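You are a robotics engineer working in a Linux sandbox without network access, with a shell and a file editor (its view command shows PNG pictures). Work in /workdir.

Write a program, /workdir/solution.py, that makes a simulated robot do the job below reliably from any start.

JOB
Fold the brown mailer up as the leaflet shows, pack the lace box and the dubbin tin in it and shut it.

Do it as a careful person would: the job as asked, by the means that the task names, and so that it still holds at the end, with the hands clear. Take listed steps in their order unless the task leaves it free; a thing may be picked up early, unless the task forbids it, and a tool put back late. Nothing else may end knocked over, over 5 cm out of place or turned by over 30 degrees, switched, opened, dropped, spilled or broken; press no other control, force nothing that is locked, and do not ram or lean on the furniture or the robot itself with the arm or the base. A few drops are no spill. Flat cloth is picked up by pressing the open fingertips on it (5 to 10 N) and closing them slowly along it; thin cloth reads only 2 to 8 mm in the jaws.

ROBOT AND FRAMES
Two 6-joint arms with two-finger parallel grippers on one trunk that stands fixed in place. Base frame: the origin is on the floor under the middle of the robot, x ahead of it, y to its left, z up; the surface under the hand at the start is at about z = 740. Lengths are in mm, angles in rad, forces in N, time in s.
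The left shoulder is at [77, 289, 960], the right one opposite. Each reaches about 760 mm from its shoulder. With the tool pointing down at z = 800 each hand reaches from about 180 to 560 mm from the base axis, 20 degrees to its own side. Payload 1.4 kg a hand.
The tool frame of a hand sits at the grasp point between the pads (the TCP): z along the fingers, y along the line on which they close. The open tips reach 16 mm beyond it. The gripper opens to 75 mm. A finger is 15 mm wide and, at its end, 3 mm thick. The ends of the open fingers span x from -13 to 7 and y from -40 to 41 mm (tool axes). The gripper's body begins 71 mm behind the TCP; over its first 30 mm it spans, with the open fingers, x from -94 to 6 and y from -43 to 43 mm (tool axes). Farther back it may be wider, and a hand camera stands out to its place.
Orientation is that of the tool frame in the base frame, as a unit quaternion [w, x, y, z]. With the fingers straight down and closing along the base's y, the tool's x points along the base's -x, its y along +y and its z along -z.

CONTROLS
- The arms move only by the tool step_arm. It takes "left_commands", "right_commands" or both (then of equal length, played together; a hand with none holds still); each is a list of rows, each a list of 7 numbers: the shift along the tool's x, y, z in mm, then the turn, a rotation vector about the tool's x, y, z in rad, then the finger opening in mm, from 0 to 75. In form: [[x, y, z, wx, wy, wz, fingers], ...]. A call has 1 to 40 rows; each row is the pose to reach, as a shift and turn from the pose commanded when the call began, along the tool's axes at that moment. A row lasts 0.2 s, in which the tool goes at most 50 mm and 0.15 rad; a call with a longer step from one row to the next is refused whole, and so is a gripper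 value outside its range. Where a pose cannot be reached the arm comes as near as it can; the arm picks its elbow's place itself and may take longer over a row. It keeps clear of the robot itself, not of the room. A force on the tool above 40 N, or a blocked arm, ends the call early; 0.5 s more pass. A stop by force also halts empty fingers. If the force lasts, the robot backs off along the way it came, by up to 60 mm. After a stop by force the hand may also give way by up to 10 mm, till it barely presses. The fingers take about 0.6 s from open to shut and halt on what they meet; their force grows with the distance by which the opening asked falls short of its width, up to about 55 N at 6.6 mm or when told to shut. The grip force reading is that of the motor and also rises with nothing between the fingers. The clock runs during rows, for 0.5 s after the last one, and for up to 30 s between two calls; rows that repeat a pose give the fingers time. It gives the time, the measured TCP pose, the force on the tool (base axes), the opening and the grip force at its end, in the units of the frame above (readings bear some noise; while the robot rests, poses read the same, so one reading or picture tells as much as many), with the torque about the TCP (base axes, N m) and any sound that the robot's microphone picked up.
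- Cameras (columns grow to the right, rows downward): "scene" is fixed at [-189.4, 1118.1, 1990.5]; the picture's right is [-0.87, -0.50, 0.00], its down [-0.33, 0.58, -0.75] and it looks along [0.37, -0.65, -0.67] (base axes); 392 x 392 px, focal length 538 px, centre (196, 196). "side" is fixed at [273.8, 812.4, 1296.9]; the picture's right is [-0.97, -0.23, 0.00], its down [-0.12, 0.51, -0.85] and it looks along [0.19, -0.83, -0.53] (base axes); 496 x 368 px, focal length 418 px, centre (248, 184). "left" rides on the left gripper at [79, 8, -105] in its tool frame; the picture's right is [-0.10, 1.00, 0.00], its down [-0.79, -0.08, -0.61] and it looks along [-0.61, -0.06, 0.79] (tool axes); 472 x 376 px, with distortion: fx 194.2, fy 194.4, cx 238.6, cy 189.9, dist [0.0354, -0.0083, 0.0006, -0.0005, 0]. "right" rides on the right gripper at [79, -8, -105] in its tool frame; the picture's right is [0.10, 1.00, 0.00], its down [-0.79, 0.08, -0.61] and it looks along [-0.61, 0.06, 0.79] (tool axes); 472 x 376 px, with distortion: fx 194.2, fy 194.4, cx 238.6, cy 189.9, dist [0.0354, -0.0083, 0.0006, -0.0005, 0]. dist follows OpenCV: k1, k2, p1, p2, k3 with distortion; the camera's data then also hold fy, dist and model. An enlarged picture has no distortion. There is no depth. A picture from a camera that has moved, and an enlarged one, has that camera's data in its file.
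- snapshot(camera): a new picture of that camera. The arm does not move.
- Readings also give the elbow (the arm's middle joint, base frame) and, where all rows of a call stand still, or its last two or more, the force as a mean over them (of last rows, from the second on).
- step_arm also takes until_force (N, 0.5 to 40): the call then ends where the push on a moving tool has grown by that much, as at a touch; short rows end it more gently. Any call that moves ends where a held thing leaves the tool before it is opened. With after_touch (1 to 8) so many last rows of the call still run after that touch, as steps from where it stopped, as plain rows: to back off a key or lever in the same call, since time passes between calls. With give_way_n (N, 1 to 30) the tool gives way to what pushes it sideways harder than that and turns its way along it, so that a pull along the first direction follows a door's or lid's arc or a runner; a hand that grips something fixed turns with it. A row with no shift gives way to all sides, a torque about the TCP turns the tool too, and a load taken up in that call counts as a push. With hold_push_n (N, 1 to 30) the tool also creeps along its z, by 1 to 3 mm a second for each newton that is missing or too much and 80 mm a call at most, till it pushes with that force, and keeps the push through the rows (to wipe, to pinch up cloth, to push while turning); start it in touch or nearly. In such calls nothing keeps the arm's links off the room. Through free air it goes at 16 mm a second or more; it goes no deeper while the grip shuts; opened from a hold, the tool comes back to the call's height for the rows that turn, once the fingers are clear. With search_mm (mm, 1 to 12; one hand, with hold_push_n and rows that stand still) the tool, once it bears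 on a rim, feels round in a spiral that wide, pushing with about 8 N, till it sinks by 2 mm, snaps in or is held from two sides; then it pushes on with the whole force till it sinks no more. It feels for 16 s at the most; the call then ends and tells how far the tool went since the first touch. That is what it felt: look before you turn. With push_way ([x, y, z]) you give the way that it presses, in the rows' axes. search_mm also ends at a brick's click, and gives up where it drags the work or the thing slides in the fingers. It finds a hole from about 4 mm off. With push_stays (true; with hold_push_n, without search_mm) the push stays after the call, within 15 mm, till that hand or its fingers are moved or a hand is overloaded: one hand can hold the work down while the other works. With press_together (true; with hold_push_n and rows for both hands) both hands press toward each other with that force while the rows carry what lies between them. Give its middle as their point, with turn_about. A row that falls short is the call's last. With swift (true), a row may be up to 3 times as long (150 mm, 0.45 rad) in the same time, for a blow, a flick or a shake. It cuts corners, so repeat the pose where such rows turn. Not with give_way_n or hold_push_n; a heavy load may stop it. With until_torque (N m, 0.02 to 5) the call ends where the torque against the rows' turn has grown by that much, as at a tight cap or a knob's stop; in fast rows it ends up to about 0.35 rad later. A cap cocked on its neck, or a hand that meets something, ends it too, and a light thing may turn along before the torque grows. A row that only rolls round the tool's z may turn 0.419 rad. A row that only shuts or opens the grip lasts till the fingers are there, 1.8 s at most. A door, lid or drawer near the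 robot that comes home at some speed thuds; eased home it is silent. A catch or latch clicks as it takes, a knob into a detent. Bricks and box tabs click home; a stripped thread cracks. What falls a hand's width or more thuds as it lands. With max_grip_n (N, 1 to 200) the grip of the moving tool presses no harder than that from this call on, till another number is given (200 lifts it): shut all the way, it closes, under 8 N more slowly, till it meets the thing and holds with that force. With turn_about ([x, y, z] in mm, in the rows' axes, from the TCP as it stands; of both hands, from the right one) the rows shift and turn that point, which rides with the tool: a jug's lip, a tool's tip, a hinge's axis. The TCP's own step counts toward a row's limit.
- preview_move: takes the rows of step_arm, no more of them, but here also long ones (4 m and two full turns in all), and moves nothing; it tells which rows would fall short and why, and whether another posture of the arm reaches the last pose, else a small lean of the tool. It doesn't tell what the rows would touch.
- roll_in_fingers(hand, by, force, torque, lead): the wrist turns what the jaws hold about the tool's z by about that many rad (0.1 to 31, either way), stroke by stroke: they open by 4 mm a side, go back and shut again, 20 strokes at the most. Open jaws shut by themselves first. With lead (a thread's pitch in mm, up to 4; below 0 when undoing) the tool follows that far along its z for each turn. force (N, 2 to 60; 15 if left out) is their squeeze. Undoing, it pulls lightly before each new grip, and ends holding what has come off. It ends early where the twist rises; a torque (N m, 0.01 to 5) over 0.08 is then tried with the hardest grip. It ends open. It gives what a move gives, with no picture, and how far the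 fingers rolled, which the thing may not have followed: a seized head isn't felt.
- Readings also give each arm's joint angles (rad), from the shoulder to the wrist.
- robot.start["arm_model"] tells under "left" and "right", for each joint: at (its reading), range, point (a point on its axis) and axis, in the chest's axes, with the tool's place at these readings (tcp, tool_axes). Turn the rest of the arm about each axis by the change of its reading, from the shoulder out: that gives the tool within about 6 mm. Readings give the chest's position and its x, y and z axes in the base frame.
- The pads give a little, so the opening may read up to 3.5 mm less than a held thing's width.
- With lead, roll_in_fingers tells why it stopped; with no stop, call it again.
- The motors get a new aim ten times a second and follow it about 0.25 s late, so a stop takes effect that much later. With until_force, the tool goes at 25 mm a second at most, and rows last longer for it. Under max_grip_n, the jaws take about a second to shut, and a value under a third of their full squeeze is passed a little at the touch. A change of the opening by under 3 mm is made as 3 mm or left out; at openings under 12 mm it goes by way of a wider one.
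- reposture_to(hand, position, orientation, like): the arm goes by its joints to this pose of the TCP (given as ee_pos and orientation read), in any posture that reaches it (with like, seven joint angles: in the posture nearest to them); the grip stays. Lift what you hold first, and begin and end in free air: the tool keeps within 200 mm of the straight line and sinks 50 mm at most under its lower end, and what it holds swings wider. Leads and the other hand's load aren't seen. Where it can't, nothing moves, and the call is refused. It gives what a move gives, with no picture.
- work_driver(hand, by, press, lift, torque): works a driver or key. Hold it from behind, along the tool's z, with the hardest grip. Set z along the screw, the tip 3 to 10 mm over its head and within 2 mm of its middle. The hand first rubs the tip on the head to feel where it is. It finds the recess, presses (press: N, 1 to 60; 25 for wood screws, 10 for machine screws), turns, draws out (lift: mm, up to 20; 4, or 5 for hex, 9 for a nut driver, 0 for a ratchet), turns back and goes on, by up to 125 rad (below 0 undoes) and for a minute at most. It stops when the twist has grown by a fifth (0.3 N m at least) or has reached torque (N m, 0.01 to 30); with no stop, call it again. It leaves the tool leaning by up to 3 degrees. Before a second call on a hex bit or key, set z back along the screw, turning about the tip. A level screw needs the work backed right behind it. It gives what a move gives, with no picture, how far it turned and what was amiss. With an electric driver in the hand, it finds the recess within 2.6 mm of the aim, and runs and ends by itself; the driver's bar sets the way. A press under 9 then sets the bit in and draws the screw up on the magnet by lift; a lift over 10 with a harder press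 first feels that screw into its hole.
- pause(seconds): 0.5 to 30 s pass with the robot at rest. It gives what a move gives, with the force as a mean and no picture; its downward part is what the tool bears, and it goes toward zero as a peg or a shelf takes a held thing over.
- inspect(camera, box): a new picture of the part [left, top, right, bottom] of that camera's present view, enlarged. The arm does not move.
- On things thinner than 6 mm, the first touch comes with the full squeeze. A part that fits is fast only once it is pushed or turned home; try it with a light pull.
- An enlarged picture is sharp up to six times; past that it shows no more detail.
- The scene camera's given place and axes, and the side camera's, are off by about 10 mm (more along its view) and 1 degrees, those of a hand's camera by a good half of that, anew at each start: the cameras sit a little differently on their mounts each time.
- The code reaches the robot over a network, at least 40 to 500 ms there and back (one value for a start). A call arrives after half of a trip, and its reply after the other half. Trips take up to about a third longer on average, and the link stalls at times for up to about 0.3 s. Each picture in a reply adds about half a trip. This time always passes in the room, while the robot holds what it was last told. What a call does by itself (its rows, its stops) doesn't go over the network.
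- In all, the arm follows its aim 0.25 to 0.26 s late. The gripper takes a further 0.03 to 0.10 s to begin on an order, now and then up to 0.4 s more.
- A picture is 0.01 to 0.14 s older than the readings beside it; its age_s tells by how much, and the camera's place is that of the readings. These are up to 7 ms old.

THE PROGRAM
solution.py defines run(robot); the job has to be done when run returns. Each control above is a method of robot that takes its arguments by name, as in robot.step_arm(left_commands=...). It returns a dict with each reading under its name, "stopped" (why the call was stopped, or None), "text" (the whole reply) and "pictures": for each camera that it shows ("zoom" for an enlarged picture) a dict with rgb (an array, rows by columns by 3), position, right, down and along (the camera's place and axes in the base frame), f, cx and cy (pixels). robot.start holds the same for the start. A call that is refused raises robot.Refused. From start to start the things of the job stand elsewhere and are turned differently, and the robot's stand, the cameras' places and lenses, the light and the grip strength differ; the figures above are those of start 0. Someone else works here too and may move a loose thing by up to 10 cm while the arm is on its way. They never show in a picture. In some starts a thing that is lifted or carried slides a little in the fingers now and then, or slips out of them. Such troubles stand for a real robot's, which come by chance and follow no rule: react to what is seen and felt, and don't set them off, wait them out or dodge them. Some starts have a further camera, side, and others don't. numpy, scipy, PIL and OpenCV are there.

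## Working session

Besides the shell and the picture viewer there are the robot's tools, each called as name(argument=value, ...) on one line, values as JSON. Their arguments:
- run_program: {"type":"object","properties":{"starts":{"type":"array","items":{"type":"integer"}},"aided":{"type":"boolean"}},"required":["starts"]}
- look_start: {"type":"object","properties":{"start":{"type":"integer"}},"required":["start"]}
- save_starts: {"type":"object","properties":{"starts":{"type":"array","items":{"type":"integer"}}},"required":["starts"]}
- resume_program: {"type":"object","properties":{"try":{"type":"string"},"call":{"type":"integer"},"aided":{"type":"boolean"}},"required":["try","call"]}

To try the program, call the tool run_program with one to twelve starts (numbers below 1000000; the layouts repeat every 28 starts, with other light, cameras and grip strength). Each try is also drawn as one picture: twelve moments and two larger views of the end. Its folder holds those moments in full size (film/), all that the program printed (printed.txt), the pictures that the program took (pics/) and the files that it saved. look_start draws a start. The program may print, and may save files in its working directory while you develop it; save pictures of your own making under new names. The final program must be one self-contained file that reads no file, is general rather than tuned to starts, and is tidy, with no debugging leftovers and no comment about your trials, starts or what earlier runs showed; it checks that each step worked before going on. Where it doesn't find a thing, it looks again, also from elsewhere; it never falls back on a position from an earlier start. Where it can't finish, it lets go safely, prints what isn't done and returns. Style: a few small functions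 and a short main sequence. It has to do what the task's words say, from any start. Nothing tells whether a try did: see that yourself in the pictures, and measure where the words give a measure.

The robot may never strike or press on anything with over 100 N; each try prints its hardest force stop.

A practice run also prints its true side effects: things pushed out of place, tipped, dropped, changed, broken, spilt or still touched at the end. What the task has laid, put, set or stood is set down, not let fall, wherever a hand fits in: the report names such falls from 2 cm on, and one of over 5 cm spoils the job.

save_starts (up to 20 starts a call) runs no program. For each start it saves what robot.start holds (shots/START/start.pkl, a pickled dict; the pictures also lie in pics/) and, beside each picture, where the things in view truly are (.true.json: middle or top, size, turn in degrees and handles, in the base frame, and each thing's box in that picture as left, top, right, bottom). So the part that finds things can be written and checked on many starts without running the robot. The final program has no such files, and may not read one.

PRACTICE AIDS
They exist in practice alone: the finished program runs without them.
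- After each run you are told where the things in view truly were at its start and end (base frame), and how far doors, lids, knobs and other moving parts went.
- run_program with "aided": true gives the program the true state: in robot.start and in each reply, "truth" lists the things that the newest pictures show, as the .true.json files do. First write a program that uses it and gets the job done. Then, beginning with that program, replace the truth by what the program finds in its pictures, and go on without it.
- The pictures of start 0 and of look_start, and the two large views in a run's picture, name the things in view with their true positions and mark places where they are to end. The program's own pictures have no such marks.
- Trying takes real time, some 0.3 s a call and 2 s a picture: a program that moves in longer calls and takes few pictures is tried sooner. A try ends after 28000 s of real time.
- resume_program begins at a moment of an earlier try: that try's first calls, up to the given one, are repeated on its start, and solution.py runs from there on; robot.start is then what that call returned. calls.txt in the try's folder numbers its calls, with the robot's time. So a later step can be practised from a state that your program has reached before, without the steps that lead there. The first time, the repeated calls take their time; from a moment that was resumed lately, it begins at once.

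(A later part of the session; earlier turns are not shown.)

run_program(starts=[112,140,127,128,133,136,164,137,138], aided=true)

```text
start 112: the program ran to its end; ended at 139 s after 73 calls; force stops 0; side effects: none; picture: runs/085_start112/film.png
truly, at the start (base frame, mm): brown mailer middle [411.0, -49.0, 741.0], turned -98.0 degrees; lace box middle [647.0, -268.0, 748.0], turned -96.0 degrees; brown mailer inside top [415.0, -50.0, 743.0], turned -98.0 degrees; dubbin tin middle [428.0, 370.0, 749.0], turned 167.0 degrees; brown mailer left front ear middle [340.0, 84.0, 741.0], turned to -0.0 degrees (shut 90.0, open 0.0); brown mailer left wall top middle [435.0, 114.0, 741.0], turned to 0.0 degrees (shut 90.0, open 0.0); brown mailer left outer wall middle [430.0, 80.0, 741.0], turned to -0.0 degrees (shut 90.0, open 0.0); brown mailer left inner wall middle [440.0, 148.0, 741.0], turned to 0.0 degrees (shut 90.0, open 0.0); brown mailer front wall middle [322.0, -36.0, 741.0], turned to 0.0 degrees (shut 90.0, open 0.0); brown mailer left back ear middle [517.0, 58.0, 741.0], turned to 0.0 degrees (shut 90.0, open 0.0); brown mailer back wall middle [501.0, -62.0, 741.0], turned to -0.0 degrees (shut 90.0, open 0.0); brown mailer right front ear middle [305.0, -156.0, 741.0], turned to -0.0 degrees (shut 90.0, open 0.0); brown mailer left lid wing middle [605.0, 34.0, 741.0], turned to 0.0 degrees (shut 90.0, open 0.0); brown mailer right inner wall middle [382.0, -246.0, 741.0], turned to 0.0 degrees (shut 90.0, open 0.0); brown mailer right outer wall middle [392.0, -178.0, 741.0], turned to -0.0 degrees (shut 90.0, open 0.0); brown mailer right wall top middle [387.0, -212.0, 741.0], turned to 0.0 degrees (shut 90.0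, open 0.0)
truly, at the end (base frame, mm): brown mailer middle [411.0, -49.0, 741.0], turned -98.0 degrees; lace box middle [356.0, -461.0, 748.0], turned -1.0 degrees; brown mailer inside top [415.0, -50.0, 743.0], turned -98.0 degrees; dubbin tin middle [395.0, 445.0, 749.0], turned 167.0 degrees; brown mailer right inner wall middle [382.0, -246.0, 741.0], turned to 0.0 degrees (shut 90.0, open 0.0); brown mailer right wall top middle [387.0, -212.0, 741.0], turned to 0.0 degrees (shut 90.0, open 0.0); brown mailer right outer wall middle [392.0, -178.0, 741.0], turned to -0.0 degrees (shut 90.0, open 0.0); brown mailer right front ear middle [305.0, -156.0, 741.0], turned to -0.0 degrees (shut 90.0, open 0.0); brown mailer left inner wall middle [440.0, 148.0, 741.0], turned to 0.0 degrees (shut 90.0, open 0.0); brown mailer right back ear middle [482.0, -182.0, 741.0], turned to 0.0 degrees (shut 90.0, open 0.0); brown mailer left wall top middle [435.0, 114.0, 741.0], turned to 0.0 degrees (shut 90.0, open 0.0); brown mailer left front ear middle [340.0, 84.0, 741.0], turned to -0.0 degrees (shut 90.0, open 0.0); brown mailer left outer wall middle [430.0, 80.0, 741.0], turned to -0.0 degrees (shut 90.0, open 0.0); brown mailer right lid wing middle [573.0, -184.0, 741.0], turned to 0.0 degrees (shut 90.0, open 0.0); brown mailer front wall middle [322.0, -36.0, 741.0], turned to 0.0 degrees (shut 90.0, open 0.0); brown mailer left back ear middle [517.0, 58.0, 741.0], turned to 0.0 degrees (shut 90.0, open 0.0)
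truly, parts that move: brown mailer left front ear turns from 90 (shut) to 0 (open) degrees: -0 at the start, -0 to -0 on the way, -0 at the end; brown mailer left wall top turns from 90 (shut) to 0 (open) degrees: 0 at the start, 0 to 0 on the way, 0 at the end; brown mailer left outer wall turns from 90 (shut) to 0 (open) degrees: -0 at the start, -0 to -0 on the way, -0 at the end; brown mailer left inner wall turns from 90 (shut) to 0 (open) degrees: 0 at the start, 0 to 0 on the way, 0 at the end; brown mailer front wall turns from 90 (shut) to 0 (open) degrees: 0 at the start, 0 to 0 on the way, 0 at the end; brown mailer left back ear turns from 90 (shut) to 0 (open) degrees: 0 at the start, 0 to 0 on the way, 0 at the end; brown mailer back wall turns from 90 (shut) to 0 (open) degrees: -0 at the start, -0 to -0 on the way, -0 at the end; brown mailer right front ear turns from 90 (shut) to 0 (open) degrees: -0 at the start, -0 to -0 on the way, -0 at the end
lead lag[0. 0. 0.] #64 [417.3 -49.1  26.4] F [-0.   0.4 -0.3] g75 M[411.0, -49.0, 741.0],-98.0,t0 
lead lag[0. 0. 0.] #65 [417.2 -48.8   1.2] F [ 0.1 -0.7 -1. ] g75 M[411.0, -49.0, 741.0],-98.0,t0 
END 73 139 lac[356.0, -461.0, 748.0],-1.0,t0 inM[415.6   2.9   5. ] dub[395.0, 445.0, 749.0],167.0,t0 inM[-487.   -84.6    6. ]

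start 140: the program ran to its end; ended at 157 s after 72 calls; force stops 0; side effects: none; picture: runs/085_start140/film.png
truly, at the start (base frame, mm): brown mailer middle [411.0, -49.0, 741.0], turned -98.0 degrees; lace box middle [647.0, -268.0, 748.0], turned -96.0 degrees; brown mailer inside top [415.0, -50.0, 743.0], turned -98.0 degrees; dubbin tin middle [428.0, 370.0, 749.0], turned 167.0 degrees; brown mailer left front ear middle [340.0, 84.0, 741.0], turned to -0.0 degrees (shut 90.0, open 0.0); brown mailer left wall top middle [435.0, 114.0, 741.0], turned to 0.0 degrees (shut 90.0, open 0.0); brown mailer left outer wall middle [430.0, 80.0, 741.0], turned to -0.0 degrees (shut 90.0, open 0.0); brown mailer left inner wall middle [440.0, 148.0, 741.0], turned to 0.0 degrees (shut 90.0, open 0.0); brown mailer front wall middle [322.0, -36.0, 741.0], turned to 0.0 degrees (shut 90.0, open 0.0); brown mailer left back ear middle [517.0, 58.0, 741.0], turned to 0.0 degrees (shut 90.0, open 0.0); brown mailer back wall middle [501.0, -62.0, 741.0], turned to -0.0 degrees (shut 90.0, open 0.0); brown mailer right front ear middle [305.0, -156.0, 741.0], turned to -0.0 degrees (shut 90.0, open 0.0); brown mailer right inner wall middle [382.0, -246.0, 741.0], turned to 0.0 degrees (shut 90.0, open 0.0); brown mailer left lid wing middle [605.0, 34.0, 741.0], turned to 0.0 degrees (shut 90.0, open 0.0); brown mailer right outer wall middle [392.0, -178.0, 741.0], turned to -0.0 degrees (shut 90.0, open 0.0); brown mailer right wall top middle [387.0, -212.0, 741.0], turned to 0.0 degrees (shut 90.0, open 0.0)
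truly, at the end (base frame, mm): brown mailer middle [411.0, -49.0, 741.0], turned -98.0 degrees; lace box middle [354.0, -462.0, 748.0], turned -1.0 degrees; brown mailer inside top [415.0, -50.0, 743.0], turned -98.0 degrees; dubbin tin middle [394.0, 446.0, 749.0], turned 167.0 degrees; brown mailer right inner wall middle [382.0, -246.0, 741.0], turned to 0.0 degrees (shut 90.0, open 0.0); brown mailer right wall top middle [387.0, -212.0, 741.0], turned to 0.0 degrees (shut 90.0, open 0.0); brown mailer right outer wall middle [392.0, -178.0, 741.0], turned to -0.0 degrees (shut 90.0, open 0.0); brown mailer right front ear middle [305.0, -156.0, 741.0], turned to -0.0 degrees (shut 90.0, open 0.0); brown mailer left inner wall middle [440.0, 148.0, 741.0], turned to 0.0 degrees (shut 90.0, open 0.0); brown mailer right back ear middle [482.0, -182.0, 741.0], turned to 0.0 degrees (shut 90.0, open 0.0); brown mailer left wall top middle [435.0, 114.0, 741.0], turned to 0.0 degrees (shut 90.0, open 0.0); brown mailer left front ear middle [340.0, 84.0, 741.0], turned to -0.0 degrees (shut 90.0, open 0.0); brown mailer left outer wall middle [430.0, 80.0, 741.0], turned to -0.0 degrees (shut 90.0, open 0.0); brown mailer right lid wing middle [573.0, -184.0, 741.0], turned to 0.0 degrees (shut 90.0, open 0.0); brown mailer front wall middle [322.0, -36.0, 741.0], turned to 0.0 degrees (shut 90.0, open 0.0); brown mailer left back ear middle [517.0, 58.0, 741.0], turned to 0.0 degrees (shut 90.0, open 0.0)
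truly, parts that move: brown mailer left front ear turns from 90 (shut) to 0 (open) degrees: -0 at the start, -0 to -0 on the way, -0 at the end; brown mailer left wall top turns from 90 (shut) to 0 (open) degrees: 0 at the start, 0 to 0 on the way, 0 at the end; brown mailer left outer wall turns from 90 (shut) to 0 (open) degrees: -0 at the start, -0 to -0 on the way, -0 at the end; brown mailer left inner wall turns from 90 (shut) to 0 (open) degrees: 0 at the start, 0 to 0 on the way, 0 at the end; brown mailer front wall turns from 90 (shut) to 0 (open) degrees: 0 at the start, 0 to 0 on the way, 0 at the end; brown mailer left back ear turns from 90 (shut) to 0 (open) degrees: 0 at the start, 0 to 0 on the way, 0 at the end; brown mailer back wall turns from 90 (shut) to 0 (open) degrees: -0 at the start, -0 to -0 on the way, -0 at the end; brown mailer right front ear turns from 90 (shut) to 0 (open) degrees: -0 at the start, -0 to -0 on the way, -0 at the end
lead lag[0. 0. 0.] #63 [417.8 -48.3  27.3] F [ 0.4 -0.3 -0.6] g75 M[411.0, -49.0, 741.0],-98.0,t0 
lead lag[0. 0. 0.] #64 [418.  -48.4   1.8] F [-0.1 -0.1 -0.4] g75 M[411.0, -49.0, 741.0],-98.0,t0 
END 72 156 lac[354.0, -462.0, 748.0],-1.0,t0 inM[416.9   1.    5. ] dub[394.0, 446.0, 749.0],167.0,t0 inM[-487.8  -85.7    6. ]

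start 127: the program ran to its end; ended at 135 s after 76 calls; force stops 0; side effects: none; picture: runs/085_start127/film.png
truly, at the start (base frame, mm): brown mailer middle [521.0, 51.0, 741.0], turned 5.0 degrees; lace box middle [547.0, -247.0, 748.0], turned -143.0 degrees; brown mailer inside top [521.0, 55.0, 743.0], turned 5.0 degrees; dubbin tin middle [493.0, 399.0, 749.0], turned -5.0 degrees; brown mailer left lid wing middle [396.0, 221.0, 741.0], turned to 0.0 degrees (shut 90.0, open 0.0); brown mailer tuck flap middle [498.0, 315.0, 741.0], turned to -0.0 degrees (shut 90.0, open 0.0)
truly, at the end (base frame, mm): brown mailer middle [521.0, 51.0, 741.0], turned 5.0 degrees; lace box middle [349.0, -465.0, 748.0], turned 178.0 degrees; brown mailer inside top [521.0, 55.0, 743.0], turned 5.0 degrees; dubbin tin middle [395.0, 444.0, 749.0], turned -5.0 degrees; brown mailer left lid wing middle [396.0, 221.0, 741.0], turned to 0.0 degrees (shut 90.0, open 0.0); brown mailer tuck flap middle [498.0, 315.0, 741.0], turned to -0.0 degrees (shut 90.0, open 0.0); brown mailer lid middle [506.0, 230.0, 741.0], turned to -0.0 degrees (shut 90.0, open 0.0); brown mailer left back ear middle [393.0, 130.0, 741.0], turned to 0.0 degrees (shut 90.0, open 0.0); brown mailer back wall middle [513.0, 142.0, 741.0], turned to -0.0 degrees (shut 90.0, open 0.0); brown mailer right lid wing middle [615.0, 240.0, 741.0], turned to 0.0 degrees (shut 90.0, open 0.0); brown mailer left outer wall middle [391.0, 40.0, 741.0], turned to -0.0 degrees (shut 90.0, open 0.0); brown mailer left wall top middle [357.0, 37.0, 741.0], turned to 0.0 degrees (shut 90.0, open 0.0); brown mailer left inner wall middle [323.0, 34.0, 741.0], turned to 0.0 degrees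 (shut 90.0, open 0.0); brown mailer left front ear middle [408.0, -48.0, 741.0], turned to -0.0 degrees (shut 90.0, open 0.0); brown mailer right back ear middle [634.0, 150.0, 741.0], turned to 0.0 degrees (shut 90.0, open 0.0); brown mailer front wall middle [529.0, -39.0, 741.0], turned to 0.0 degrees (shut 90.0, open 0.0)
truly, parts that move: brown mailer left lid wing turns from 90 (shut) to 0 (open) degrees: 0 at the start, 0 to 0 on the way, 0 at the end; brown mailer tuck flap turns from 90 (shut) to 0 (open) degrees: -0 at the start, -0 to -0 on the way, -0 at the end; brown mailer left front ear turns from 90 (shut) to 0 (open) degrees: -0 at the start, -0 to -0 on the way, -0 at the end; brown mailer left back ear turns from 90 (shut) to 0 (open) degrees: 0 at the start, 0 to 0 on the way, 0 at the end; brown mailer lid turns from 90 (shut) to 0 (open) degrees: -0 at the start, -0 to -0 on the way, -0 at the end; brown mailer left wall top turns from 90 (shut) to 0 (open) degrees: 0 at the start, 0 to 0 on the way, 0 at the end; brown mailer left outer wall turns from 90 (shut) to 0 (open) degrees: -0 at the start, -0 to -0 on the way, -0 at the end; brown mailer left inner wall turns from 90 (shut) to 0 (open) degrees: 0 at the start, 0 to 0 on the way, 0 at the end
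lead lag[ 1.1  1.9 -0.8] #67 [351.8   1.3  25.7] F [1.2 1.7 0.7] g75 M[521.0, 51.0, 741.0],5.0,t0 
lead lag[ 1.1  1.9 -0.8] #68 [352.2   1.    1.4] F [ 0.4  1.8 -0.1] g75 M[521.0, 51.0, 741.0],5.0,t0 
END 76 135 lac[349.0, -465.0, 748.0],178.0,t0 inM[-216.3 -499.     5. ] dub[395.0, 444.0, 749.0],-5.0,t0 inM[-91.3 402.5   6. ]

start 128: the program ran to its end; ended at 130 s after 62 calls; force stops 0; side effects: none; picture: runs/085_start128/film.png
truly, at the start (base frame, mm): brown mailer middle [275.0, -59.0, 741.0], turned -64.0 degrees; lace box middle [196.0, -397.0, 748.0], turned 70.0 degrees; brown mailer inside top [278.0, -58.0, 743.0], turned -64.0 degrees; dubbin tin middle [419.0, 413.0, 749.0], turned -59.0 degrees; brown mailer right outer wall middle [332.0, -176.0, 741.0], turned to -0.0 degrees (shut 90.0, open 0.0); brown mailer right front ear middle [248.0, -207.0, 741.0], turned to -0.0 degrees (shut 90.0, open 0.0); brown mailer right wall top middle [347.0, -208.0, 741.0], turned to 0.0 degrees (shut 90.0, open 0.0); brown mailer right inner wall middle [362.0, -238.0, 741.0], turned to 0.0 degrees (shut 90.0, open 0.0); brown mailer front wall middle [194.0, -99.0, 741.0], turned to 0.0 degrees (shut 90.0, open 0.0); brown mailer right back ear middle [408.0, -129.0, 741.0], turned to 0.0 degrees (shut 90.0, open 0.0); brown mailer back wall middle [356.0, -20.0, 741.0], turned to -0.0 degrees (shut 90.0, open 0.0); brown mailer right lid wing middle [485.0, -80.0, 741.0], turned to 0.0 degrees (shut 90.0, open 0.0); brown mailer left front ear middle [142.0, 11.0, 741.0], turned to -0.0 degrees (shut 90.0, open 0.0); brown mailer left outer wall middle [218.0, 58.0, 741.0], turned to -0.0 degrees (shut 90.0, open 0.0);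 brown mailer lid middle [436.0, 19.0, 741.0], turned to -0.0 degrees (shut 90.0, open 0.0); brown mailer left back ear middle [302.0, 89.0, 741.0], turned to 0.0 degrees (shut 90.0, open 0.0)
truly, at the end (base frame, mm): brown mailer middle [275.0, -59.0, 741.0], turned -64.0 degrees; lace box middle [341.0, -469.0, 748.0], turned 178.0 degrees; brown mailer inside top [278.0, -58.0, 743.0], turned -64.0 degrees; dubbin tin middle [419.0, 413.0, 749.0], turned -59.0 degrees; brown mailer right inner wall middle [362.0, -238.0, 741.0], turned to 0.0 degrees (shut 90.0, open 0.0); brown mailer right wall top middle [347.0, -208.0, 741.0], turned to 0.0 degrees (shut 90.0, open 0.0); brown mailer right front ear middle [248.0, -207.0, 741.0], turned to -0.0 degrees (shut 90.0, open 0.0); brown mailer right outer wall middle [332.0, -176.0, 741.0], turned to -0.0 degrees (shut 90.0, open 0.0); brown mailer left lid wing middle [389.0, 119.0, 741.0], turned to 0.0 degrees (shut 90.0, open 0.0); brown mailer left back ear middle [302.0, 89.0, 741.0], turned to 0.0 degrees (shut 90.0, open 0.0); brown mailer right back ear middle [408.0, -129.0, 741.0], turned to 0.0 degrees (shut 90.0, open 0.0); brown mailer left inner wall middle [188.0, 120.0, 741.0], turned to 0.0 degrees (shut 90.0, open 0.0); brown mailer front wall middle [194.0, -99.0, 741.0], turned to 0.0 degrees (shut 90.0, open 0.0); brown mailer left outer wall middle [218.0, 58.0, 741.0], turned to -0.0 degrees (shut 90.0, open 0.0); brown mailer right lid wing middle [485.0, -80.0, 741.0], turned to 0.0 degrees (shut 90.0, open 0.0); brown mailer tuck flap middle [513.0, 56.0, 741.0], turned to -0.0 degrees (shut 90.0, open 0.0)
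truly, parts that move: brown mailer right outer wall turns from 90 (shut) to 0 (open) degrees: -0 at the start, -0 to -0 on the way, -0 at the end; brown mailer right front ear turns from 90 (shut) to 0 (open) degrees: -0 at the start, -0 to -0 on the way, -0 at the end; brown mailer right wall top turns from 90 (shut) to 0 (open) degrees: 0 at the start, 0 to 0 on the way, 0 at the end; brown mailer right inner wall turns from 90 (shut) to 0 (open) degrees: 0 at the start, 0 to 0 on the way, 0 at the end; brown mailer front wall turns from 90 (shut) to 0 (open) degrees: 0 at the start, 0 to 0 on the way, 0 at the end; brown mailer right back ear turns from 90 (shut) to 0 (open) degrees: 0 at the start, 0 to 0 on the way, 0 at the end; brown mailer back wall turns from 90 (shut) to 0 (open) degrees: -0 at the start, -0 to -0 on the way, -0 at the end; brown mailer right lid wing turns from 90 (shut) to 0 (open) degrees: 0 at the start, 0 to 0 on the way, 0 at the end
lead lag[0. 0. 0.] #51 [ 367.5 -142.1   26.6] F [ 0.6 -0.5 -0.3] g75 M[275.0, -59.0, 741.0],-64.0,t0 
lead lag[0. 0. 0.] #52 [ 368.3 -142.1    1.9] F [-0.1  0.2 -0.2] g75 M[275.0, -59.0, 741.0],-64.0,t0 
END 62 129 lac[341.0, -469.0, 748.0],178.0,t0 inM[ 397.4 -120.4    5. ] dub[419.0, 413.0, 749.0],-59.0,t0 inM[-361.1  336.3    6. ]

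start 133: the program ran to its end; ended at 104 s after 57 calls; force stops 0; side effects: none; picture: runs/085_start133/film.png
truly, at the start (base frame, mm): brown mailer middle [450.0, 192.0, 741.0], turned -120.0 degrees; lace box middle [620.0, -231.0, 748.0], turned 42.0 degrees; brown mailer inside top [453.0, 190.0, 743.0], turned -120.0 degrees; dubbin tin middle [350.0, 535.0, 749.0], turned -81.0 degrees; brown mailer right inner wall middle [351.0, 19.0, 741.0], turned to 0.0 degrees (shut 90.0, open 0.0); brown mailer right wall top middle [368.0, 49.0, 741.0], turned to 0.0 degrees (shut 90.0, open 0.0); brown mailer right front ear middle [312.0, 131.0, 741.0], turned to -0.0 degrees (shut 90.0, open 0.0); brown mailer right outer wall middle [385.0, 79.0, 741.0], turned to -0.0 degrees (shut 90.0, open 0.0); brown mailer right back ear middle [467.0, 43.0, 741.0], turned to 0.0 degrees (shut 90.0, open 0.0); brown mailer front wall middle [371.0, 237.0, 741.0], turned to 0.0 degrees (shut 90.0, open 0.0); brown mailer right lid wing middle [551.0, 7.0, 741.0], turned to 0.0 degrees (shut 90.0, open 0.0); brown mailer back wall middle [528.0, 147.0, 741.0], turned to -0.0 degrees (shut 90.0, open 0.0); brown mailer left front ear middle [432.0, 342.0, 741.0], turned to -0.0 degrees (shut 90.0, open 0.0); brown mailer lid middle [606.0, 103.0, 741.0], turned to -0.0 degrees (shut 90.0, open 0.0); brown mailer left outer wall middle [514.0, 305.0, 741.0], turned to -0.0 degrees (shut 90.0, open 0.0); brown mailer left back ear middle [587.0, 253.0, 741.0], turned to 0.0 degrees (shut 90.0, open 0.0)
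truly, at the end (base frame, mm): brown mailer middle [450.0, 192.0, 741.0], turned -120.0 degrees; lace box middle [358.0, -450.0, 748.0], turned 0.0 degrees; brown mailer inside top [453.0, 190.0, 743.0], turned -120.0 degrees; dubbin tin middle [350.0, 535.0, 749.0], turned -81.0 degrees; brown mailer left front ear middle [432.0, 342.0, 741.0], turned to -0.0 degrees (shut 90.0, open 0.0); brown mailer front wall middle [371.0, 237.0, 741.0], turned to 0.0 degrees (shut 90.0, open 0.0); brown mailer left outer wall middle [514.0, 305.0, 741.0], turned to -0.0 degrees (shut 90.0, open 0.0); brown mailer left wall top middle [531.0, 335.0, 741.0], turned to 0.0 degrees (shut 90.0, open 0.0); brown mailer left inner wall middle [548.0, 365.0, 741.0], turned to 0.0 degrees (shut 90.0, open 0.0); brown mailer right front ear middle [312.0, 131.0, 741.0], turned to -0.0 degrees (shut 90.0, open 0.0); brown mailer left back ear middle [587.0, 253.0, 741.0], turned to 0.0 degrees (shut 90.0, open 0.0); brown mailer right outer wall middle [385.0, 79.0, 741.0], turned to -0.0 degrees (shut 90.0, open 0.0); brown mailer back wall middle [528.0, 147.0, 741.0], turned to -0.0 degrees (shut 90.0, open 0.0); brown mailer right wall top middle [368.0, 49.0, 741.0], turned to 0.0 degrees (shut 90.0, open 0.0); brown mailer right inner wall middle [351.0, 19.0, 741.0], turned to 0.0 degrees (shut 90.0, open 0.0); brown mailer right back ear middle [467.0, 43.0, 741.0], turned to 0.0 degrees (shut 90.0, open 0.0)
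truly, parts that move: brown mailer right inner wall turns from 90 (shut) to 0 (open) degrees: 0 at the start, 0 to 0 on the way, 0 at the end; brown mailer right wall top turns from 90 (shut) to 0 (open) degrees: 0 at the start, 0 to 0 on the way, 0 at the end; brown mailer right front ear turns from 90 (shut) to 0 (open) degrees: -0 at the start, -0 to -0 on the way, -0 at the end; brown mailer right outer wall turns from 90 (shut) to 0 (open) degrees: -0 at the start, -0 to -0 on the way, -0 at the end; brown mailer right back ear turns from 90 (shut) to 0 (open) degrees: 0 at the start, 0 to 0 on the way, 0 at the end; brown mailer front wall turns from 90 (shut) to 0 (open) degrees: 0 at the start, 0 to 0 on the way, 0 at the end; brown mailer right lid wing turns from 90 (shut) to 0 (open) degrees: 0 at the start, 0 to 0 on the way, 0 at the end; brown mailer back wall turns from 90 (shut) to 0 (open) degrees: -0 at the start, -0 to -0 on the way, -0 at the end
lead lag[0. 0. 0.] #45 [400.3 322.7  27.6] F [ 1.1 -0.4 -0.2] g75 M[450.0, 192.0, 741.0],-120.0,t0 
lead lag[ 0.6  0.2 -1.6] #47 [401.  322.2   1.1] F [ 0.2 -0.5  0.3] g75 M[450.0, 192.0, 741.0],-120.0,t0 
END 57 104 lac[358.0, -450.0, 748.0],0.0,t0 inM[602.  241.3   5. ] dub[350.0, 535.0, 749.0],-81.0,t0 inM[-247.  -258.1    6. ]

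start 136: the program ran to its end; ended at 156 s after 73 calls; force stops 0; side effects: none; picture: runs/085_start136/film.png
truly, at the start (base frame, mm): brown mailer middle [463.0, 93.0, 741.0], turned -37.0 degrees; lace box middle [664.0, -252.0, 748.0], turned -107.0 degrees; brown mailer inside top [466.0, 97.0, 743.0], turned -37.0 degrees; dubbin tin middle [417.0, 391.0, 749.0], turned 25.0 degrees; brown mailer left lid wing middle [482.0, 304.0, 741.0], turned to 0.0 degrees (shut 90.0, open 0.0); brown mailer left inner wall middle [303.0, 212.0, 741.0], turned to 0.0 degrees (shut 90.0, open 0.0); brown mailer left back ear middle [419.0, 237.0, 741.0], turned to 0.0 degrees (shut 90.0, open 0.0); brown mailer left wall top middle [331.0, 192.0, 741.0], turned to 0.0 degrees (shut 90.0, open 0.0)
truly, at the end (base frame, mm): brown mailer middle [463.0, 93.0, 741.0], turned -37.0 degrees; lace box middle [346.0, -462.0, 748.0], turned -2.0 degrees; brown mailer inside top [466.0, 97.0, 743.0], turned -37.0 degrees; dubbin tin middle [393.0, 442.0, 749.0], turned -5.0 degrees; brown mailer left back ear middle [419.0, 237.0, 741.0], turned to 0.0 degrees (shut 90.0, open 0.0); brown mailer left lid wing middle [482.0, 304.0, 741.0], turned to 0.0 degrees (shut 90.0, open 0.0); brown mailer left inner wall middle [303.0, 212.0, 741.0], turned to 0.0 degrees (shut 90.0, open 0.0); brown mailer left wall top middle [331.0, 192.0, 741.0], turned to 0.0 degrees (shut 90.0, open 0.0); brown mailer left outer wall middle [359.0, 171.0, 741.0], turned to -0.0 degrees (shut 90.0, open 0.0); brown mailer lid middle [570.0, 238.0, 741.0], turned to -0.0 degrees (shut 90.0, open 0.0); brown mailer back wall middle [517.0, 166.0, 741.0], turned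 to -0.0 degrees (shut 90.0, open 0.0); brown mailer left front ear middle [313.0, 94.0, 741.0], turned to -0.0 degrees (shut 90.0, open 0.0); brown mailer tuck flap middle [621.0, 306.0, 741.0], turned to -0.0 degrees (shut 90.0, open 0.0); brown mailer front wall middle [409.0, 21.0, 741.0], turned to 0.0 degrees (shut 90.0, open 0.0); brown mailer right lid wing middle [659.0, 172.0, 741.0], turned to 0.0 degrees (shut 90.0, open 0.0); brown mailer right front ear middle [507.0, -50.0, 741.0], turned to -0.0 degrees (shut 90.0, open 0.0)
truly, parts that move: brown mailer left lid wing turns from 90 (shut) to 0 (open) degrees: 0 at the start, 0 to 0 on the way, 0 at the end; brown mailer left inner wall turns from 90 (shut) to 0 (open) degrees: 0 at the start, 0 to 0 on the way, 0 at the end; brown mailer left back ear turns from 90 (shut) to 0 (open) degrees: 0 at the start, 0 to 0 on the way, 0 at the end; brown mailer left wall top turns from 90 (shut) to 0 (open) degrees: 0 at the start, 0 to 0 on the way, 0 at the end; brown mailer left outer wall turns from 90 (shut) to 0 (open) degrees: -0 at the start, -0 to -0 on the way, -0 at the end; brown mailer left front ear turns from 90 (shut) to 0 (open) degrees: -0 at the start, -0 to -0 on the way, -0 at the end; brown mailer front wall turns from 90 (shut) to 0 (open) degrees: 0 at the start, 0 to 0 on the way, 0 at the end; brown mailer back wall turns from 90 (shut) to 0 (open) degrees: -0 at the start, -0 to -0 on the way, -0 at the end
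lead lag[0. 0. 0.] #64 [ 212.3 -217.1   26.3] F [ 0.8 -0.1 -0.8] g75 M[463.0, 93.0, 741.0],-37.0,t0 
lead lag[0. 0. 0.] #65 [ 212.8 -217.2    1.9] F [ 0.7  1.  -0.3] g75 M[463.0, 93.0, 741.0],-37.0,t0 
END 73 155 lac[346.0, -462.0, 748.0],-2.0,t0 inM[ 240.6 -513.7    5. ] dub[393.0, 442.0, 749.0],-5.0,t0 inM[-265.9  236.6    6. ]

start 164: the program ran to its end; ended at 154 s after 70 calls; force stops 0; side effects: none; picture: runs/085_start164/film.png
truly, at the start (base frame, mm): brown mailer middle [463.0, 93.0, 741.0], turned -37.0 degrees; lace box middle [664.0, -252.0, 748.0], turned -107.0 degrees; brown mailer inside top [466.0, 97.0, 743.0], turned -37.0 degrees; dubbin tin middle [417.0, 391.0, 749.0], turned 25.0 degrees; brown mailer left inner wall middle [303.0, 212.0, 741.0], turned to 0.0 degrees (shut 90.0, open 0.0); brown mailer left wall top middle [331.0, 192.0, 741.0], turned to 0.0 degrees (shut 90.0, open 0.0); brown mailer left outer wall middle [359.0, 171.0, 741.0], turned to -0.0 degrees (shut 90.0, open 0.0); brown mailer left back ear middle [419.0, 237.0, 741.0], turned to 0.0 degrees (shut 90.0, open 0.0); brown mailer left front ear middle [313.0, 94.0, 741.0], turned to -0.0 degrees (shut 90.0, open 0.0); brown mailer left lid wing middle [482.0, 304.0, 741.0], turned to 0.0 degrees (shut 90.0, open 0.0); brown mailer back wall middle [517.0, 166.0, 741.0], turned to -0.0 degrees (shut 90.0, open 0.0); brown mailer front wall middle [409.0, 21.0, 741.0], turned to 0.0 degrees (shut 90.0, open 0.0); brown mailer lid middle [570.0, 238.0, 741.0], turned to -0.0 degrees (shut 90.0, open 0.0); brown mailer tuck flap middle [621.0, 306.0, 741.0], turned to -0.0 degrees (shut 90.0, open 0.0); brown mailer right back ear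 middle [614.0, 93.0, 741.0], turned to 0.0 degrees (shut 90.0, open 0.0); brown mailer right outer wall middle [568.0, 16.0, 741.0], turned to -0.0 degrees (shut 90.0, open 0.0)
truly, at the end (base frame, mm): brown mailer middle [463.0, 93.0, 741.0], turned -37.0 degrees; lace box middle [348.0, -463.0, 748.0], turned -2.0 degrees; brown mailer inside top [466.0, 97.0, 743.0], turned -37.0 degrees; dubbin tin middle [394.0, 443.0, 749.0], turned -5.0 degrees; brown mailer left back ear middle [419.0, 237.0, 741.0], turned to 0.0 degrees (shut 90.0, open 0.0); brown mailer left lid wing middle [482.0, 304.0, 741.0], turned to 0.0 degrees (shut 90.0, open 0.0); brown mailer left inner wall middle [303.0, 212.0, 741.0], turned to 0.0 degrees (shut 90.0, open 0.0); brown mailer left wall top middle [331.0, 192.0, 741.0], turned to 0.0 degrees (shut 90.0, open 0.0); brown mailer left outer wall middle [359.0, 171.0, 741.0], turned to -0.0 degrees (shut 90.0, open 0.0); brown mailer lid middle [570.0, 238.0, 741.0], turned to -0.0 degrees (shut 90.0, open 0.0); brown mailer back wall middle [517.0, 166.0, 741.0], turned to -0.0 degrees (shut 90.0, open 0.0); brown mailer left front ear middle [313.0, 94.0, 741.0], turned to -0.0 degrees (shut 90.0, open 0.0); brown mailer tuck flap middle [621.0, 306.0, 741.0], turned to -0.0 degrees (shut 90.0, open 0.0); brown mailer front wall middle [409.0, 21.0, 741.0], turned to 0.0 degrees (shut 90.0, open 0.0); brown mailer right lid wing middle [659.0, 172.0, 741.0], turned to 0.0 degrees (shut 90.0, open 0.0); brown mailer right front ear middle [507.0, -50.0, 741.0], turned to -0.0 degrees (shut 90.0, open 0.0)
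truly, parts that move: brown mailer left inner wall turns from 90 (shut) to 0 (open) degrees: 0 at the start, 0 to 0 on the way, 0 at the end; brown mailer left wall top turns from 90 (shut) to 0 (open) degrees: 0 at the start, 0 to 0 on the way, 0 at the end; brown mailer left outer wall turns from 90 (shut) to 0 (open) degrees: -0 at the start, -0 to -0 on the way, -0 at the end; brown mailer left back ear turns from 90 (shut) to 0 (open) degrees: 0 at the start, 0 to 0 on the way, 0 at the end; brown mailer left front ear turns from 90 (shut) to 0 (open) degrees: -0 at the start, -0 to -0 on the way, -0 at the end; brown mailer left lid wing turns from 90 (shut) to 0 (open) degrees: 0 at the start, 0 to 0 on the way, 0 at the end; brown mailer back wall turns from 90 (shut) to 0 (open) degrees: -0 at the start, -0 to -0 on the way, -0 at the end; brown mailer front wall turns from 90 (shut) to 0 (open) degrees: 0 at the start, 0 to 0 on the way, 0 at the end
lead lag[0. 0. 0.] #61 [ 212.6 -217.1   27.1] F [ 0.6  0.5 -0.1] g75 M[463.0, 93.0, 741.0],-37.0,t0 
lead lag[0. 0. 0.] #62 [ 212.3 -217.5    2.2] F [ 0.2  0.8 -0.7] g75 M[463.0, 93.0, 741.0],-37.0,t0 
END 70 153 lac[348.0, -463.0, 748.0],-2.0,t0 inM[ 242.8 -513.3    5. ] dub[394.0, 443.0, 749.0],-5.0,t0 inM[-265.7  238.     6. ]

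start 137: the program ran to its end; ended at 98 s after 56 calls; force stops 0; side effects: none; picture: runs/085_start137/film.png
truly, at the start (base frame, mm): brown mailer middle [339.0, 119.0, 741.0], turned -92.0 degrees; lace box middle [377.0, -214.0, 748.0], turned 41.0 degrees; brown mailer inside top [343.0, 119.0, 743.0], turned -92.0 degrees; dubbin tin middle [567.0, 534.0, 749.0], turned 24.0 degrees; brown mailer right front ear middle [246.0, 1.0, 741.0], turned to -0.0 degrees (shut 90.0, open 0.0); brown mailer right outer wall middle [334.0, -11.0, 741.0], turned to -0.0 degrees (shut 90.0, open 0.0); brown mailer right wall top middle [333.0, -46.0, 741.0], turned to 0.0 degrees (shut 90.0, open 0.0); brown mailer right inner wall middle [332.0, -80.0, 741.0], turned to 0.0 degrees (shut 90.0, open 0.0); brown mailer front wall middle [249.0, 122.0, 741.0], turned to 0.0 degrees (shut 90.0, open 0.0); brown mailer right back ear middle [424.0, -5.0, 741.0], turned to 0.0 degrees (shut 90.0, open 0.0); brown mailer back wall middle [430.0, 116.0, 741.0], turned to -0.0 degrees (shut 90.0, open 0.0); brown mailer right lid wing middle [515.0, 3.0, 741.0], turned to 0.0 degrees (shut 90.0, open 0.0); brown mailer left front ear middle [254.0, 243.0, 741.0], turned to -0.0 degrees (shut 90.0, open 0.0); brown mailer left inner wall middle [346.0, 318.0, 741.0], turned to 0.0 degrees (shut 90.0, open 0.0); brown mailer left outer wall middle [343.0, 249.0, 741.0], turned to -0.0 degrees (shut 90.0, open 0.0); brown mailer lid middle [518.0, 113.0, 741.0], turned to -0.0 degrees (shut 90.0, open 0.0)
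truly, at the end (base frame, mm): brown mailer middle [339.0, 119.0, 741.0], turned -92.0 degrees; lace box middle [372.0, -453.0, 748.0], turned 0.0 degrees; brown mailer inside top [343.0, 119.0, 743.0], turned -92.0 degrees; dubbin tin middle [567.0, 534.0, 749.0], turned 24.0 degrees; brown mailer left inner wall middle [346.0, 318.0, 741.0], turned to 0.0 degrees (shut 90.0, open 0.0); brown mailer left wall top middle [345.0, 284.0, 741.0], turned to 0.0 degrees (shut 90.0, open 0.0); brown mailer left outer wall middle [343.0, 249.0, 741.0], turned to -0.0 degrees (shut 90.0, open 0.0); brown mailer left front ear middle [254.0, 243.0, 741.0], turned to -0.0 degrees (shut 90.0, open 0.0); brown mailer left back ear middle [432.0, 237.0, 741.0], turned to 0.0 degrees (shut 90.0, open 0.0); brown mailer left lid wing middle [523.0, 223.0, 741.0], turned to 0.0 degrees (shut 90.0, open 0.0); brown mailer front wall middle [249.0, 122.0, 741.0], turned to 0.0 degrees (shut 90.0, open 0.0); brown mailer back wall middle [430.0, 116.0, 741.0], turned to -0.0 degrees (shut 90.0, open 0.0); brown mailer right inner wall middle [332.0, -80.0, 741.0], turned to 0.0 degrees (shut 90.0, open 0.0); brown mailer lid middle [518.0, 113.0, 741.0], turned to -0.0 degrees (shut 90.0, open 0.0); brown mailer right wall top middle [333.0, -46.0, 741.0], turned to 0.0 degrees (shut 90.0, open 0.0); brown mailer right outer wall middle [334.0, -11.0, 741.0], turned to -0.0 degrees (shut 90.0, open 0.0)
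truly, parts that move: brown mailer right front ear turns from 90 (shut) to 0 (open) degrees: -0 at the start, -0 to -0 on the way, -0 at the end; brown mailer right outer wall turns from 90 (shut) to 0 (open) degrees: -0 at the start, -0 to -0 on the way, -0 at the end; brown mailer right wall top turns from 90 (shut) to 0 (open) degrees: 0 at the start, 0 to 0 on the way, 0 at the end; brown mailer right inner wall turns from 90 (shut) to 0 (open) degrees: 0 at the start, 0 to 0 on the way, 0 at the end; brown mailer front wall turns from 90 (shut) to 0 (open) degrees: 0 at the start, 0 to 0 on the way, 0 at the end; brown mailer right back ear turns from 90 (shut) to 0 (open) degrees: 0 at the start, 0 to 0 on the way, 0 at the end; brown mailer back wall turns from 90 (shut) to 0 (open) degrees: -0 at the start, -0 to -0 on the way, -0 at the end; brown mailer right lid wing turns from 90 (shut) to 0 (open) degrees: 0 at the start, 0 to 0 on the way, 0 at the end
lead lag[ 2.3 -0.5 -1.1] #45 [332.9  51.3  26.4] F [-0.9  0.5 -0.2] g75 M[339.0, 119.0, 741.0],-92.0,t0 
lead lag[ 2.3 -0.5 -1.1] #46 [333.5  50.9   1.1] F [-0.1  0.7 -0.8] g75 M[339.0, 119.0, 741.0],-92.0,t0 
END 56 98 lac[372.0, -453.0, 748.0],0.0,t0 inM[570.5  52.9   5. ] dub[567.0, 534.0, 749.0],24.0,t0 inM[-422.7  213.4    6. ]

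start 138: the program ran to its end; ended at 101 s after 54 calls; force stops 0; side effects: none; picture: runs/085_start138/film.png
truly, at the start (base frame, mm): brown mailer middle [381.0, 172.0, 741.0], turned -103.0 degrees; lace box middle [343.0, -178.0, 748.0], turned -90.0 degrees; brown mailer inside top [385.0, 172.0, 743.0], turned -103.0 degrees; dubbin tin middle [571.0, 560.0, 749.0], turned 59.0 degrees; brown mailer right inner wall middle [335.0, -21.0, 741.0], turned to 0.0 degrees (shut 90.0, open 0.0); brown mailer right wall top middle [343.0, 12.0, 741.0], turned to 0.0 degrees (shut 90.0, open 0.0); brown mailer right front ear middle [267.0, 75.0, 741.0], turned to -0.0 degrees (shut 90.0, open 0.0); brown mailer right outer wall middle [351.0, 46.0, 741.0], turned to -0.0 degrees (shut 90.0, open 0.0); brown mailer right back ear middle [440.0, 34.0, 741.0], turned to 0.0 degrees (shut 90.0, open 0.0); brown mailer front wall middle [294.0, 193.0, 741.0], turned to 0.0 degrees (shut 90.0, open 0.0); brown mailer back wall middle [470.0, 151.0, 741.0], turned to -0.0 degrees (shut 90.0, open 0.0); brown mailer right lid wing middle [531.0, 23.0, 741.0], turned to 0.0 degrees (shut 90.0, open 0.0); brown mailer lid middle [556.0, 131.0, 741.0], turned to -0.0 degrees (shut 90.0, open 0.0); brown mailer left front ear middle [323.0, 311.0, 741.0], turned to -0.0 degrees (shut 90.0, open 0.0); brown mailer left inner wall middle [427.0, 366.0, 741.0], turned to 0.0 degrees (shut 90.0, open 0.0); brown mailer left outer wall middle [411.0, 299.0, 741.0], turned to -0.0 degrees (shut 90.0, open 0.0)
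truly, at the end (base frame, mm): brown mailer middle [381.0, 172.0, 741.0], turned -103.0 degrees; lace box middle [373.0, -448.0, 748.0], turned -179.0 degrees; brown mailer inside top [385.0, 172.0, 743.0], turned -103.0 degrees; dubbin tin middle [571.0, 560.0, 749.0], turned 59.0 degrees; brown mailer left front ear middle [323.0, 311.0, 741.0], turned to -0.0 degrees (shut 90.0, open 0.0); brown mailer left wall top middle [419.0, 333.0, 741.0], turned to 0.0 degrees (shut 90.0, open 0.0); brown mailer left inner wall middle [427.0, 366.0, 741.0], turned to 0.0 degrees (shut 90.0, open 0.0); brown mailer left outer wall middle [411.0, 299.0, 741.0], turned to -0.0 degrees (shut 90.0, open 0.0); brown mailer front wall middle [294.0, 193.0, 741.0], turned to 0.0 degrees (shut 90.0, open 0.0); brown mailer left back ear middle [496.0, 270.0, 741.0], turned to 0.0 degrees (shut 90.0, open 0.0); brown mailer back wall middle [470.0, 151.0, 741.0], turned to -0.0 degrees (shut 90.0, open 0.0); brown mailer left lid wing middle [582.0, 238.0, 741.0], turned to 0.0 degrees (shut 90.0, open 0.0); brown mailer right front ear middle [267.0, 75.0, 741.0], turned to -0.0 degrees (shut 90.0, open 0.0); brown mailer right outer wall middle [351.0, 46.0, 741.0], turned to -0.0 degrees (shut 90.0, open 0.0); brown mailer lid middle [556.0, 131.0, 741.0], turned to -0.0 degrees (shut 90.0, open 0.0); brown mailer right inner wall middle [335.0, -21.0, 741.0], turned to 0.0 degrees (shut 90.0, open 0.0)
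truly, parts that move: brown mailer right inner wall turns from 90 (shut) to 0 (open) degrees: 0 at the start, 0 to 0 on the way, 0 at the end; brown mailer right wall top turns from 90 (shut) to 0 (open) degrees: 0 at the start, 0 to 0 on the way, 0 at the end; brown mailer right front ear turns from 90 (shut) to 0 (open) degrees: -0 at the start, -0 to -0 on the way, -0 at the end; brown mailer right outer wall turns from 90 (shut) to 0 (open) degrees: -0 at the start, -0 to -0 on the way, -0 at the end; brown mailer right back ear turns from 90 (shut) to 0 (open) degrees: 0 at the start, 0 to 0 on the way, 0 at the end; brown mailer front wall turns from 90 (shut) to 0 (open) degrees: 0 at the start, 0 to 0 on the way, 0 at the end; brown mailer back wall turns from 90 (shut) to 0 (open) degrees: -0 at the start, -0 to -0 on the way, -0 at the end; brown mailer right lid wing turns from 90 (shut) to 0 (open) degrees: 0 at the start, 0 to 0 on the way, 0 at the end
lead lag[0. 0. 0.] #43 [349.4  44.2  25.9] F [-0.5  0.8 -0.7] g75 M[381.0, 172.0, 741.0],-103.0,t0 
lead lag[0. 0. 0.] #44 [348.9  45.    1.6] F [ 0.5 -0.8 -1.4] g75 M[381.0, 172.0, 741.0],-103.0,t0 
END 54 100 lac[373.0, -448.0, 748.0],-179.0,t0 inM[605.9 131.7   5. ] dub[571.0, 560.0, 749.0],59.0,t0 inM[-420.8   97.8    6. ]
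```

```bash
cd /workdir && for d in runs/085_*; do echo $d; grep -E '^(draw|pick)' $d/out.txt | sed -E 's/ M\[.*//; s/ inM.*//' | cut -c1-150; done; python3 drift.py 083 | tail -30
```

```text
runs/085_start112
draw [ 638.6 -255.9] [ 647.8 -258.4] False lac[647.0, -268.0, 748.0],-96.0,t0
pick [ 510.  -361.6] (array([ 513.5, -358.4]), 124) lac[509.0, -369.0, 748.0],-57.0,t0
pick [417.2 381.6] (array([416.7, 381.2]), 0) lac[356.0, -461.0, 748.0],-1.0,t0
runs/085_start127
draw [ 546.9 -230.2] [ 552.  -234.7] False lac[547.0, -247.0, 748.0],-143.0,t0
pick [ 475.2 -325.8] (array([ 478.7, -325.5]), 34) lac[471.0, -337.0, 748.0],-148.0,t0
pick [479.8 413.5] (array([478.2, 415.5]), 0) lac[349.0, -465.0, 748.0],178.0,t0
runs/085_start128
draw [ 211.4 -383.9] [ 212.5 -386.8] False lac[196.0, -397.0, 748.0],70.0,t0
pick [ 323.1 -437.2] (array([ 325.4, -438.3]), 73) lac[306.0, -451.0, 748.0],72.0,t0
runs/085_start133
draw [ 621.2 -233.3] [ 622.9 -239.6] False lac[620.0, -231.0, 748.0],42.0,t0
pick [ 534.5 -318.9] (array([ 536.6, -318.9]), 38) lac[532.0, -312.0, 748.0],38.0,t0
runs/085_start136
draw [ 670.  -231.6] [ 667.3 -234.1] False lac[664.0, -252.0, 748.0],-107.0,t0
pick [ 573.2 -307.9] (array([ 577. , -304.1]), 71) lac[566.0, -320.0, 748.0],-110.0,t0
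pick [406.1 404.5] (array([405. , 405.8]), 0) lac[346.0, -462.0, 748.0],-2.0,t0
runs/085_start137
pick [ 367.2 -218.8] (array([ 371.3, -216.7]), 41) lac[377.0, -214.0, 748.0],41.0,t0
runs/085_start138
pick [ 334.7 -185.1] (array([ 339.5, -183.1]), 89) lac[343.0, -178.0, 748.0],-90.0,t0
runs/085_start140
draw [ 640.7 -256.2] [ 649.  -259.3] False lac[647.0, -268.0, 748.0],-96.0,t0
pick [ 550.  -329.3] (array([ 556.6, -325.8]), 81) lac[551.0, -336.0, 748.0],-100.0,t0
pick [416.4 381.3] (array([417.1, 381.6]), 0) lac[354.0, -462.0, 748.0],-1.0,t0
runs/085_start164
draw [ 664.9 -229.8] [ 668.8 -237.9] False lac[664.0, -252.0, 748.0],-107.0,t0
pick [ 572.6 -307.5] (array([ 577.1, -305.7]), 71) lac[568.0, -321.0, 748.0],-110.0,t0
pick [407.2 404.4] (array([404.7, 404.4]), 0) lac[348.0, -463.0, 748.0],-2.0,t0
083_start112 start  l(42) [0.9 0.1 0.8] [ 0.4 -0.3 -0.2] r(26) [-0.3 -0.4  0.9] [ 0.  -0.2 -0.2]
083_start113 start  l(156) [-0.4 -0.2  0.7] [-0.  -0.2 -0.1] r(206) [ 0.3  0.6 -0.7] [ 0.1 -0.1  0.1]
083_start114 start  l(170) [-0.2  0.7  1. ] [-0. -0.  0.] r(205) [ 0.5 -0.  -0.4] [ 0.1 -0.2  0.2]
083_start115 start  l(99) [-0.5  0.  -0.2] [ 0.1 -0.1  0.2] r(96) [-0.5  0.2 -0.2] [-0.1 -0.2  0.1]
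083_start115 Fl337  l(2) [-0.  -0.6  0.3] [-1.1 -0.  -0.1] r(4) [0.9 0.1 1. ] [-0.8 -0.2  0.4]
083_start115 repost357  l(61) [-0.5 -0.5 -0.1] [-0.2 -0.1 -0.1] r(93) [0.1 0.3 0.3] [ 0.1 -0.1  0.1]
083_start116 start  l(156) [-0.1 -0.4  0.1] [ 0.2 -0.1 -0.1] r(218) [-0.7 -0.   0.8] [ 0.1 -0.2 -0.1]
083_start117 start  l(169) [-1.5 -1.1  0.6] [ 0.  -0.1  0.1] r(177) [-0.2 -0.2 -0.1] [0.1 0.  0.1]
083_start117 Hl608  l(3) [-1.3 -0.7 -1.3] [ 0.  -0.1 -0. ] r(6) [-0.2 -0.  -0.4] [ 0.1 -0.2 -0. ]
083_start117 repost617  l(7) [-0.7  1.  -0.2] [-0.2 -0.   0.2] r(59) [-0.3 -0.3 -0.6] [ 0.2 -0.2 -0.3]
083_start117 Hr706  l(2) [1.9 2.6 3.5] [-1.3  0.5 -0.2] r(4) [0.9 1.1 1.1] [-0.4  0.3 -0.1]
083_start118 start  l(153) [-0.1 -0.2 -0.3] [ 0.1 -0.1  0.1] r(203) [ 0.1 -0.6 -0.1] [ 0.1 -0.   0. ]
083_start118 Hr591  l(2) [1.8 2.1 4.3] [-1.1  0.2 -0.3] r(3) [2.5 2.8 1.8] [-0.8  0.1 -0.3]
083_start120 start  l(203) [-0.6 -0.6  0.8] [ 0.1 -0.1 -0.2] r(235) [ 0.4 -0.6  0.6] [0.1 0.  0.1]
083_start120 Hr785  l(2) [1.8 2.9 2.6] [-1.4  0.1 -0.7] r(3) [-0.2  1.6  0.6] [-0.5 -0.2 -0.2]
083_start121 start  l(180) [-0.6 -0.   0.6] [ 0.  -0.1 -0. ] r(203) [ 0.  -0.1  0.2] [ 0.1 -0.2  0.1]
083_start123 start  l(31) [-0.3 -0.4 -0.5] [0.2 0.3 0.2] r(25) [-2.   1.3  2.2] [-0.1 -0.2  0.1]
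083_start123 Hl65  r(1) [ 0.3 -0.3  3.3] [0.6 0.4 0.4]
083_start123 repost68  l(134) [0.4 0.6 0.5] [-0.  -0.1  0. ] r(176) [-0.9 -0.3  0.8] [-0.  -0.2  0.2]
083_start129 start  l(165) [-0.6 -0.2 -0.2] [ 0.1 -0.1  0. ] r(213) [-0.2 -0.9 -0.2] [-0.  -0.1  0.2]
083_start157 start  l(175) [-0.4  0.2  0.5] [ 0.1 -0.3 -0. ] r(220) [-0.4 -0.6 -0.8] [ 0.2 -0.1 -0. ]
```

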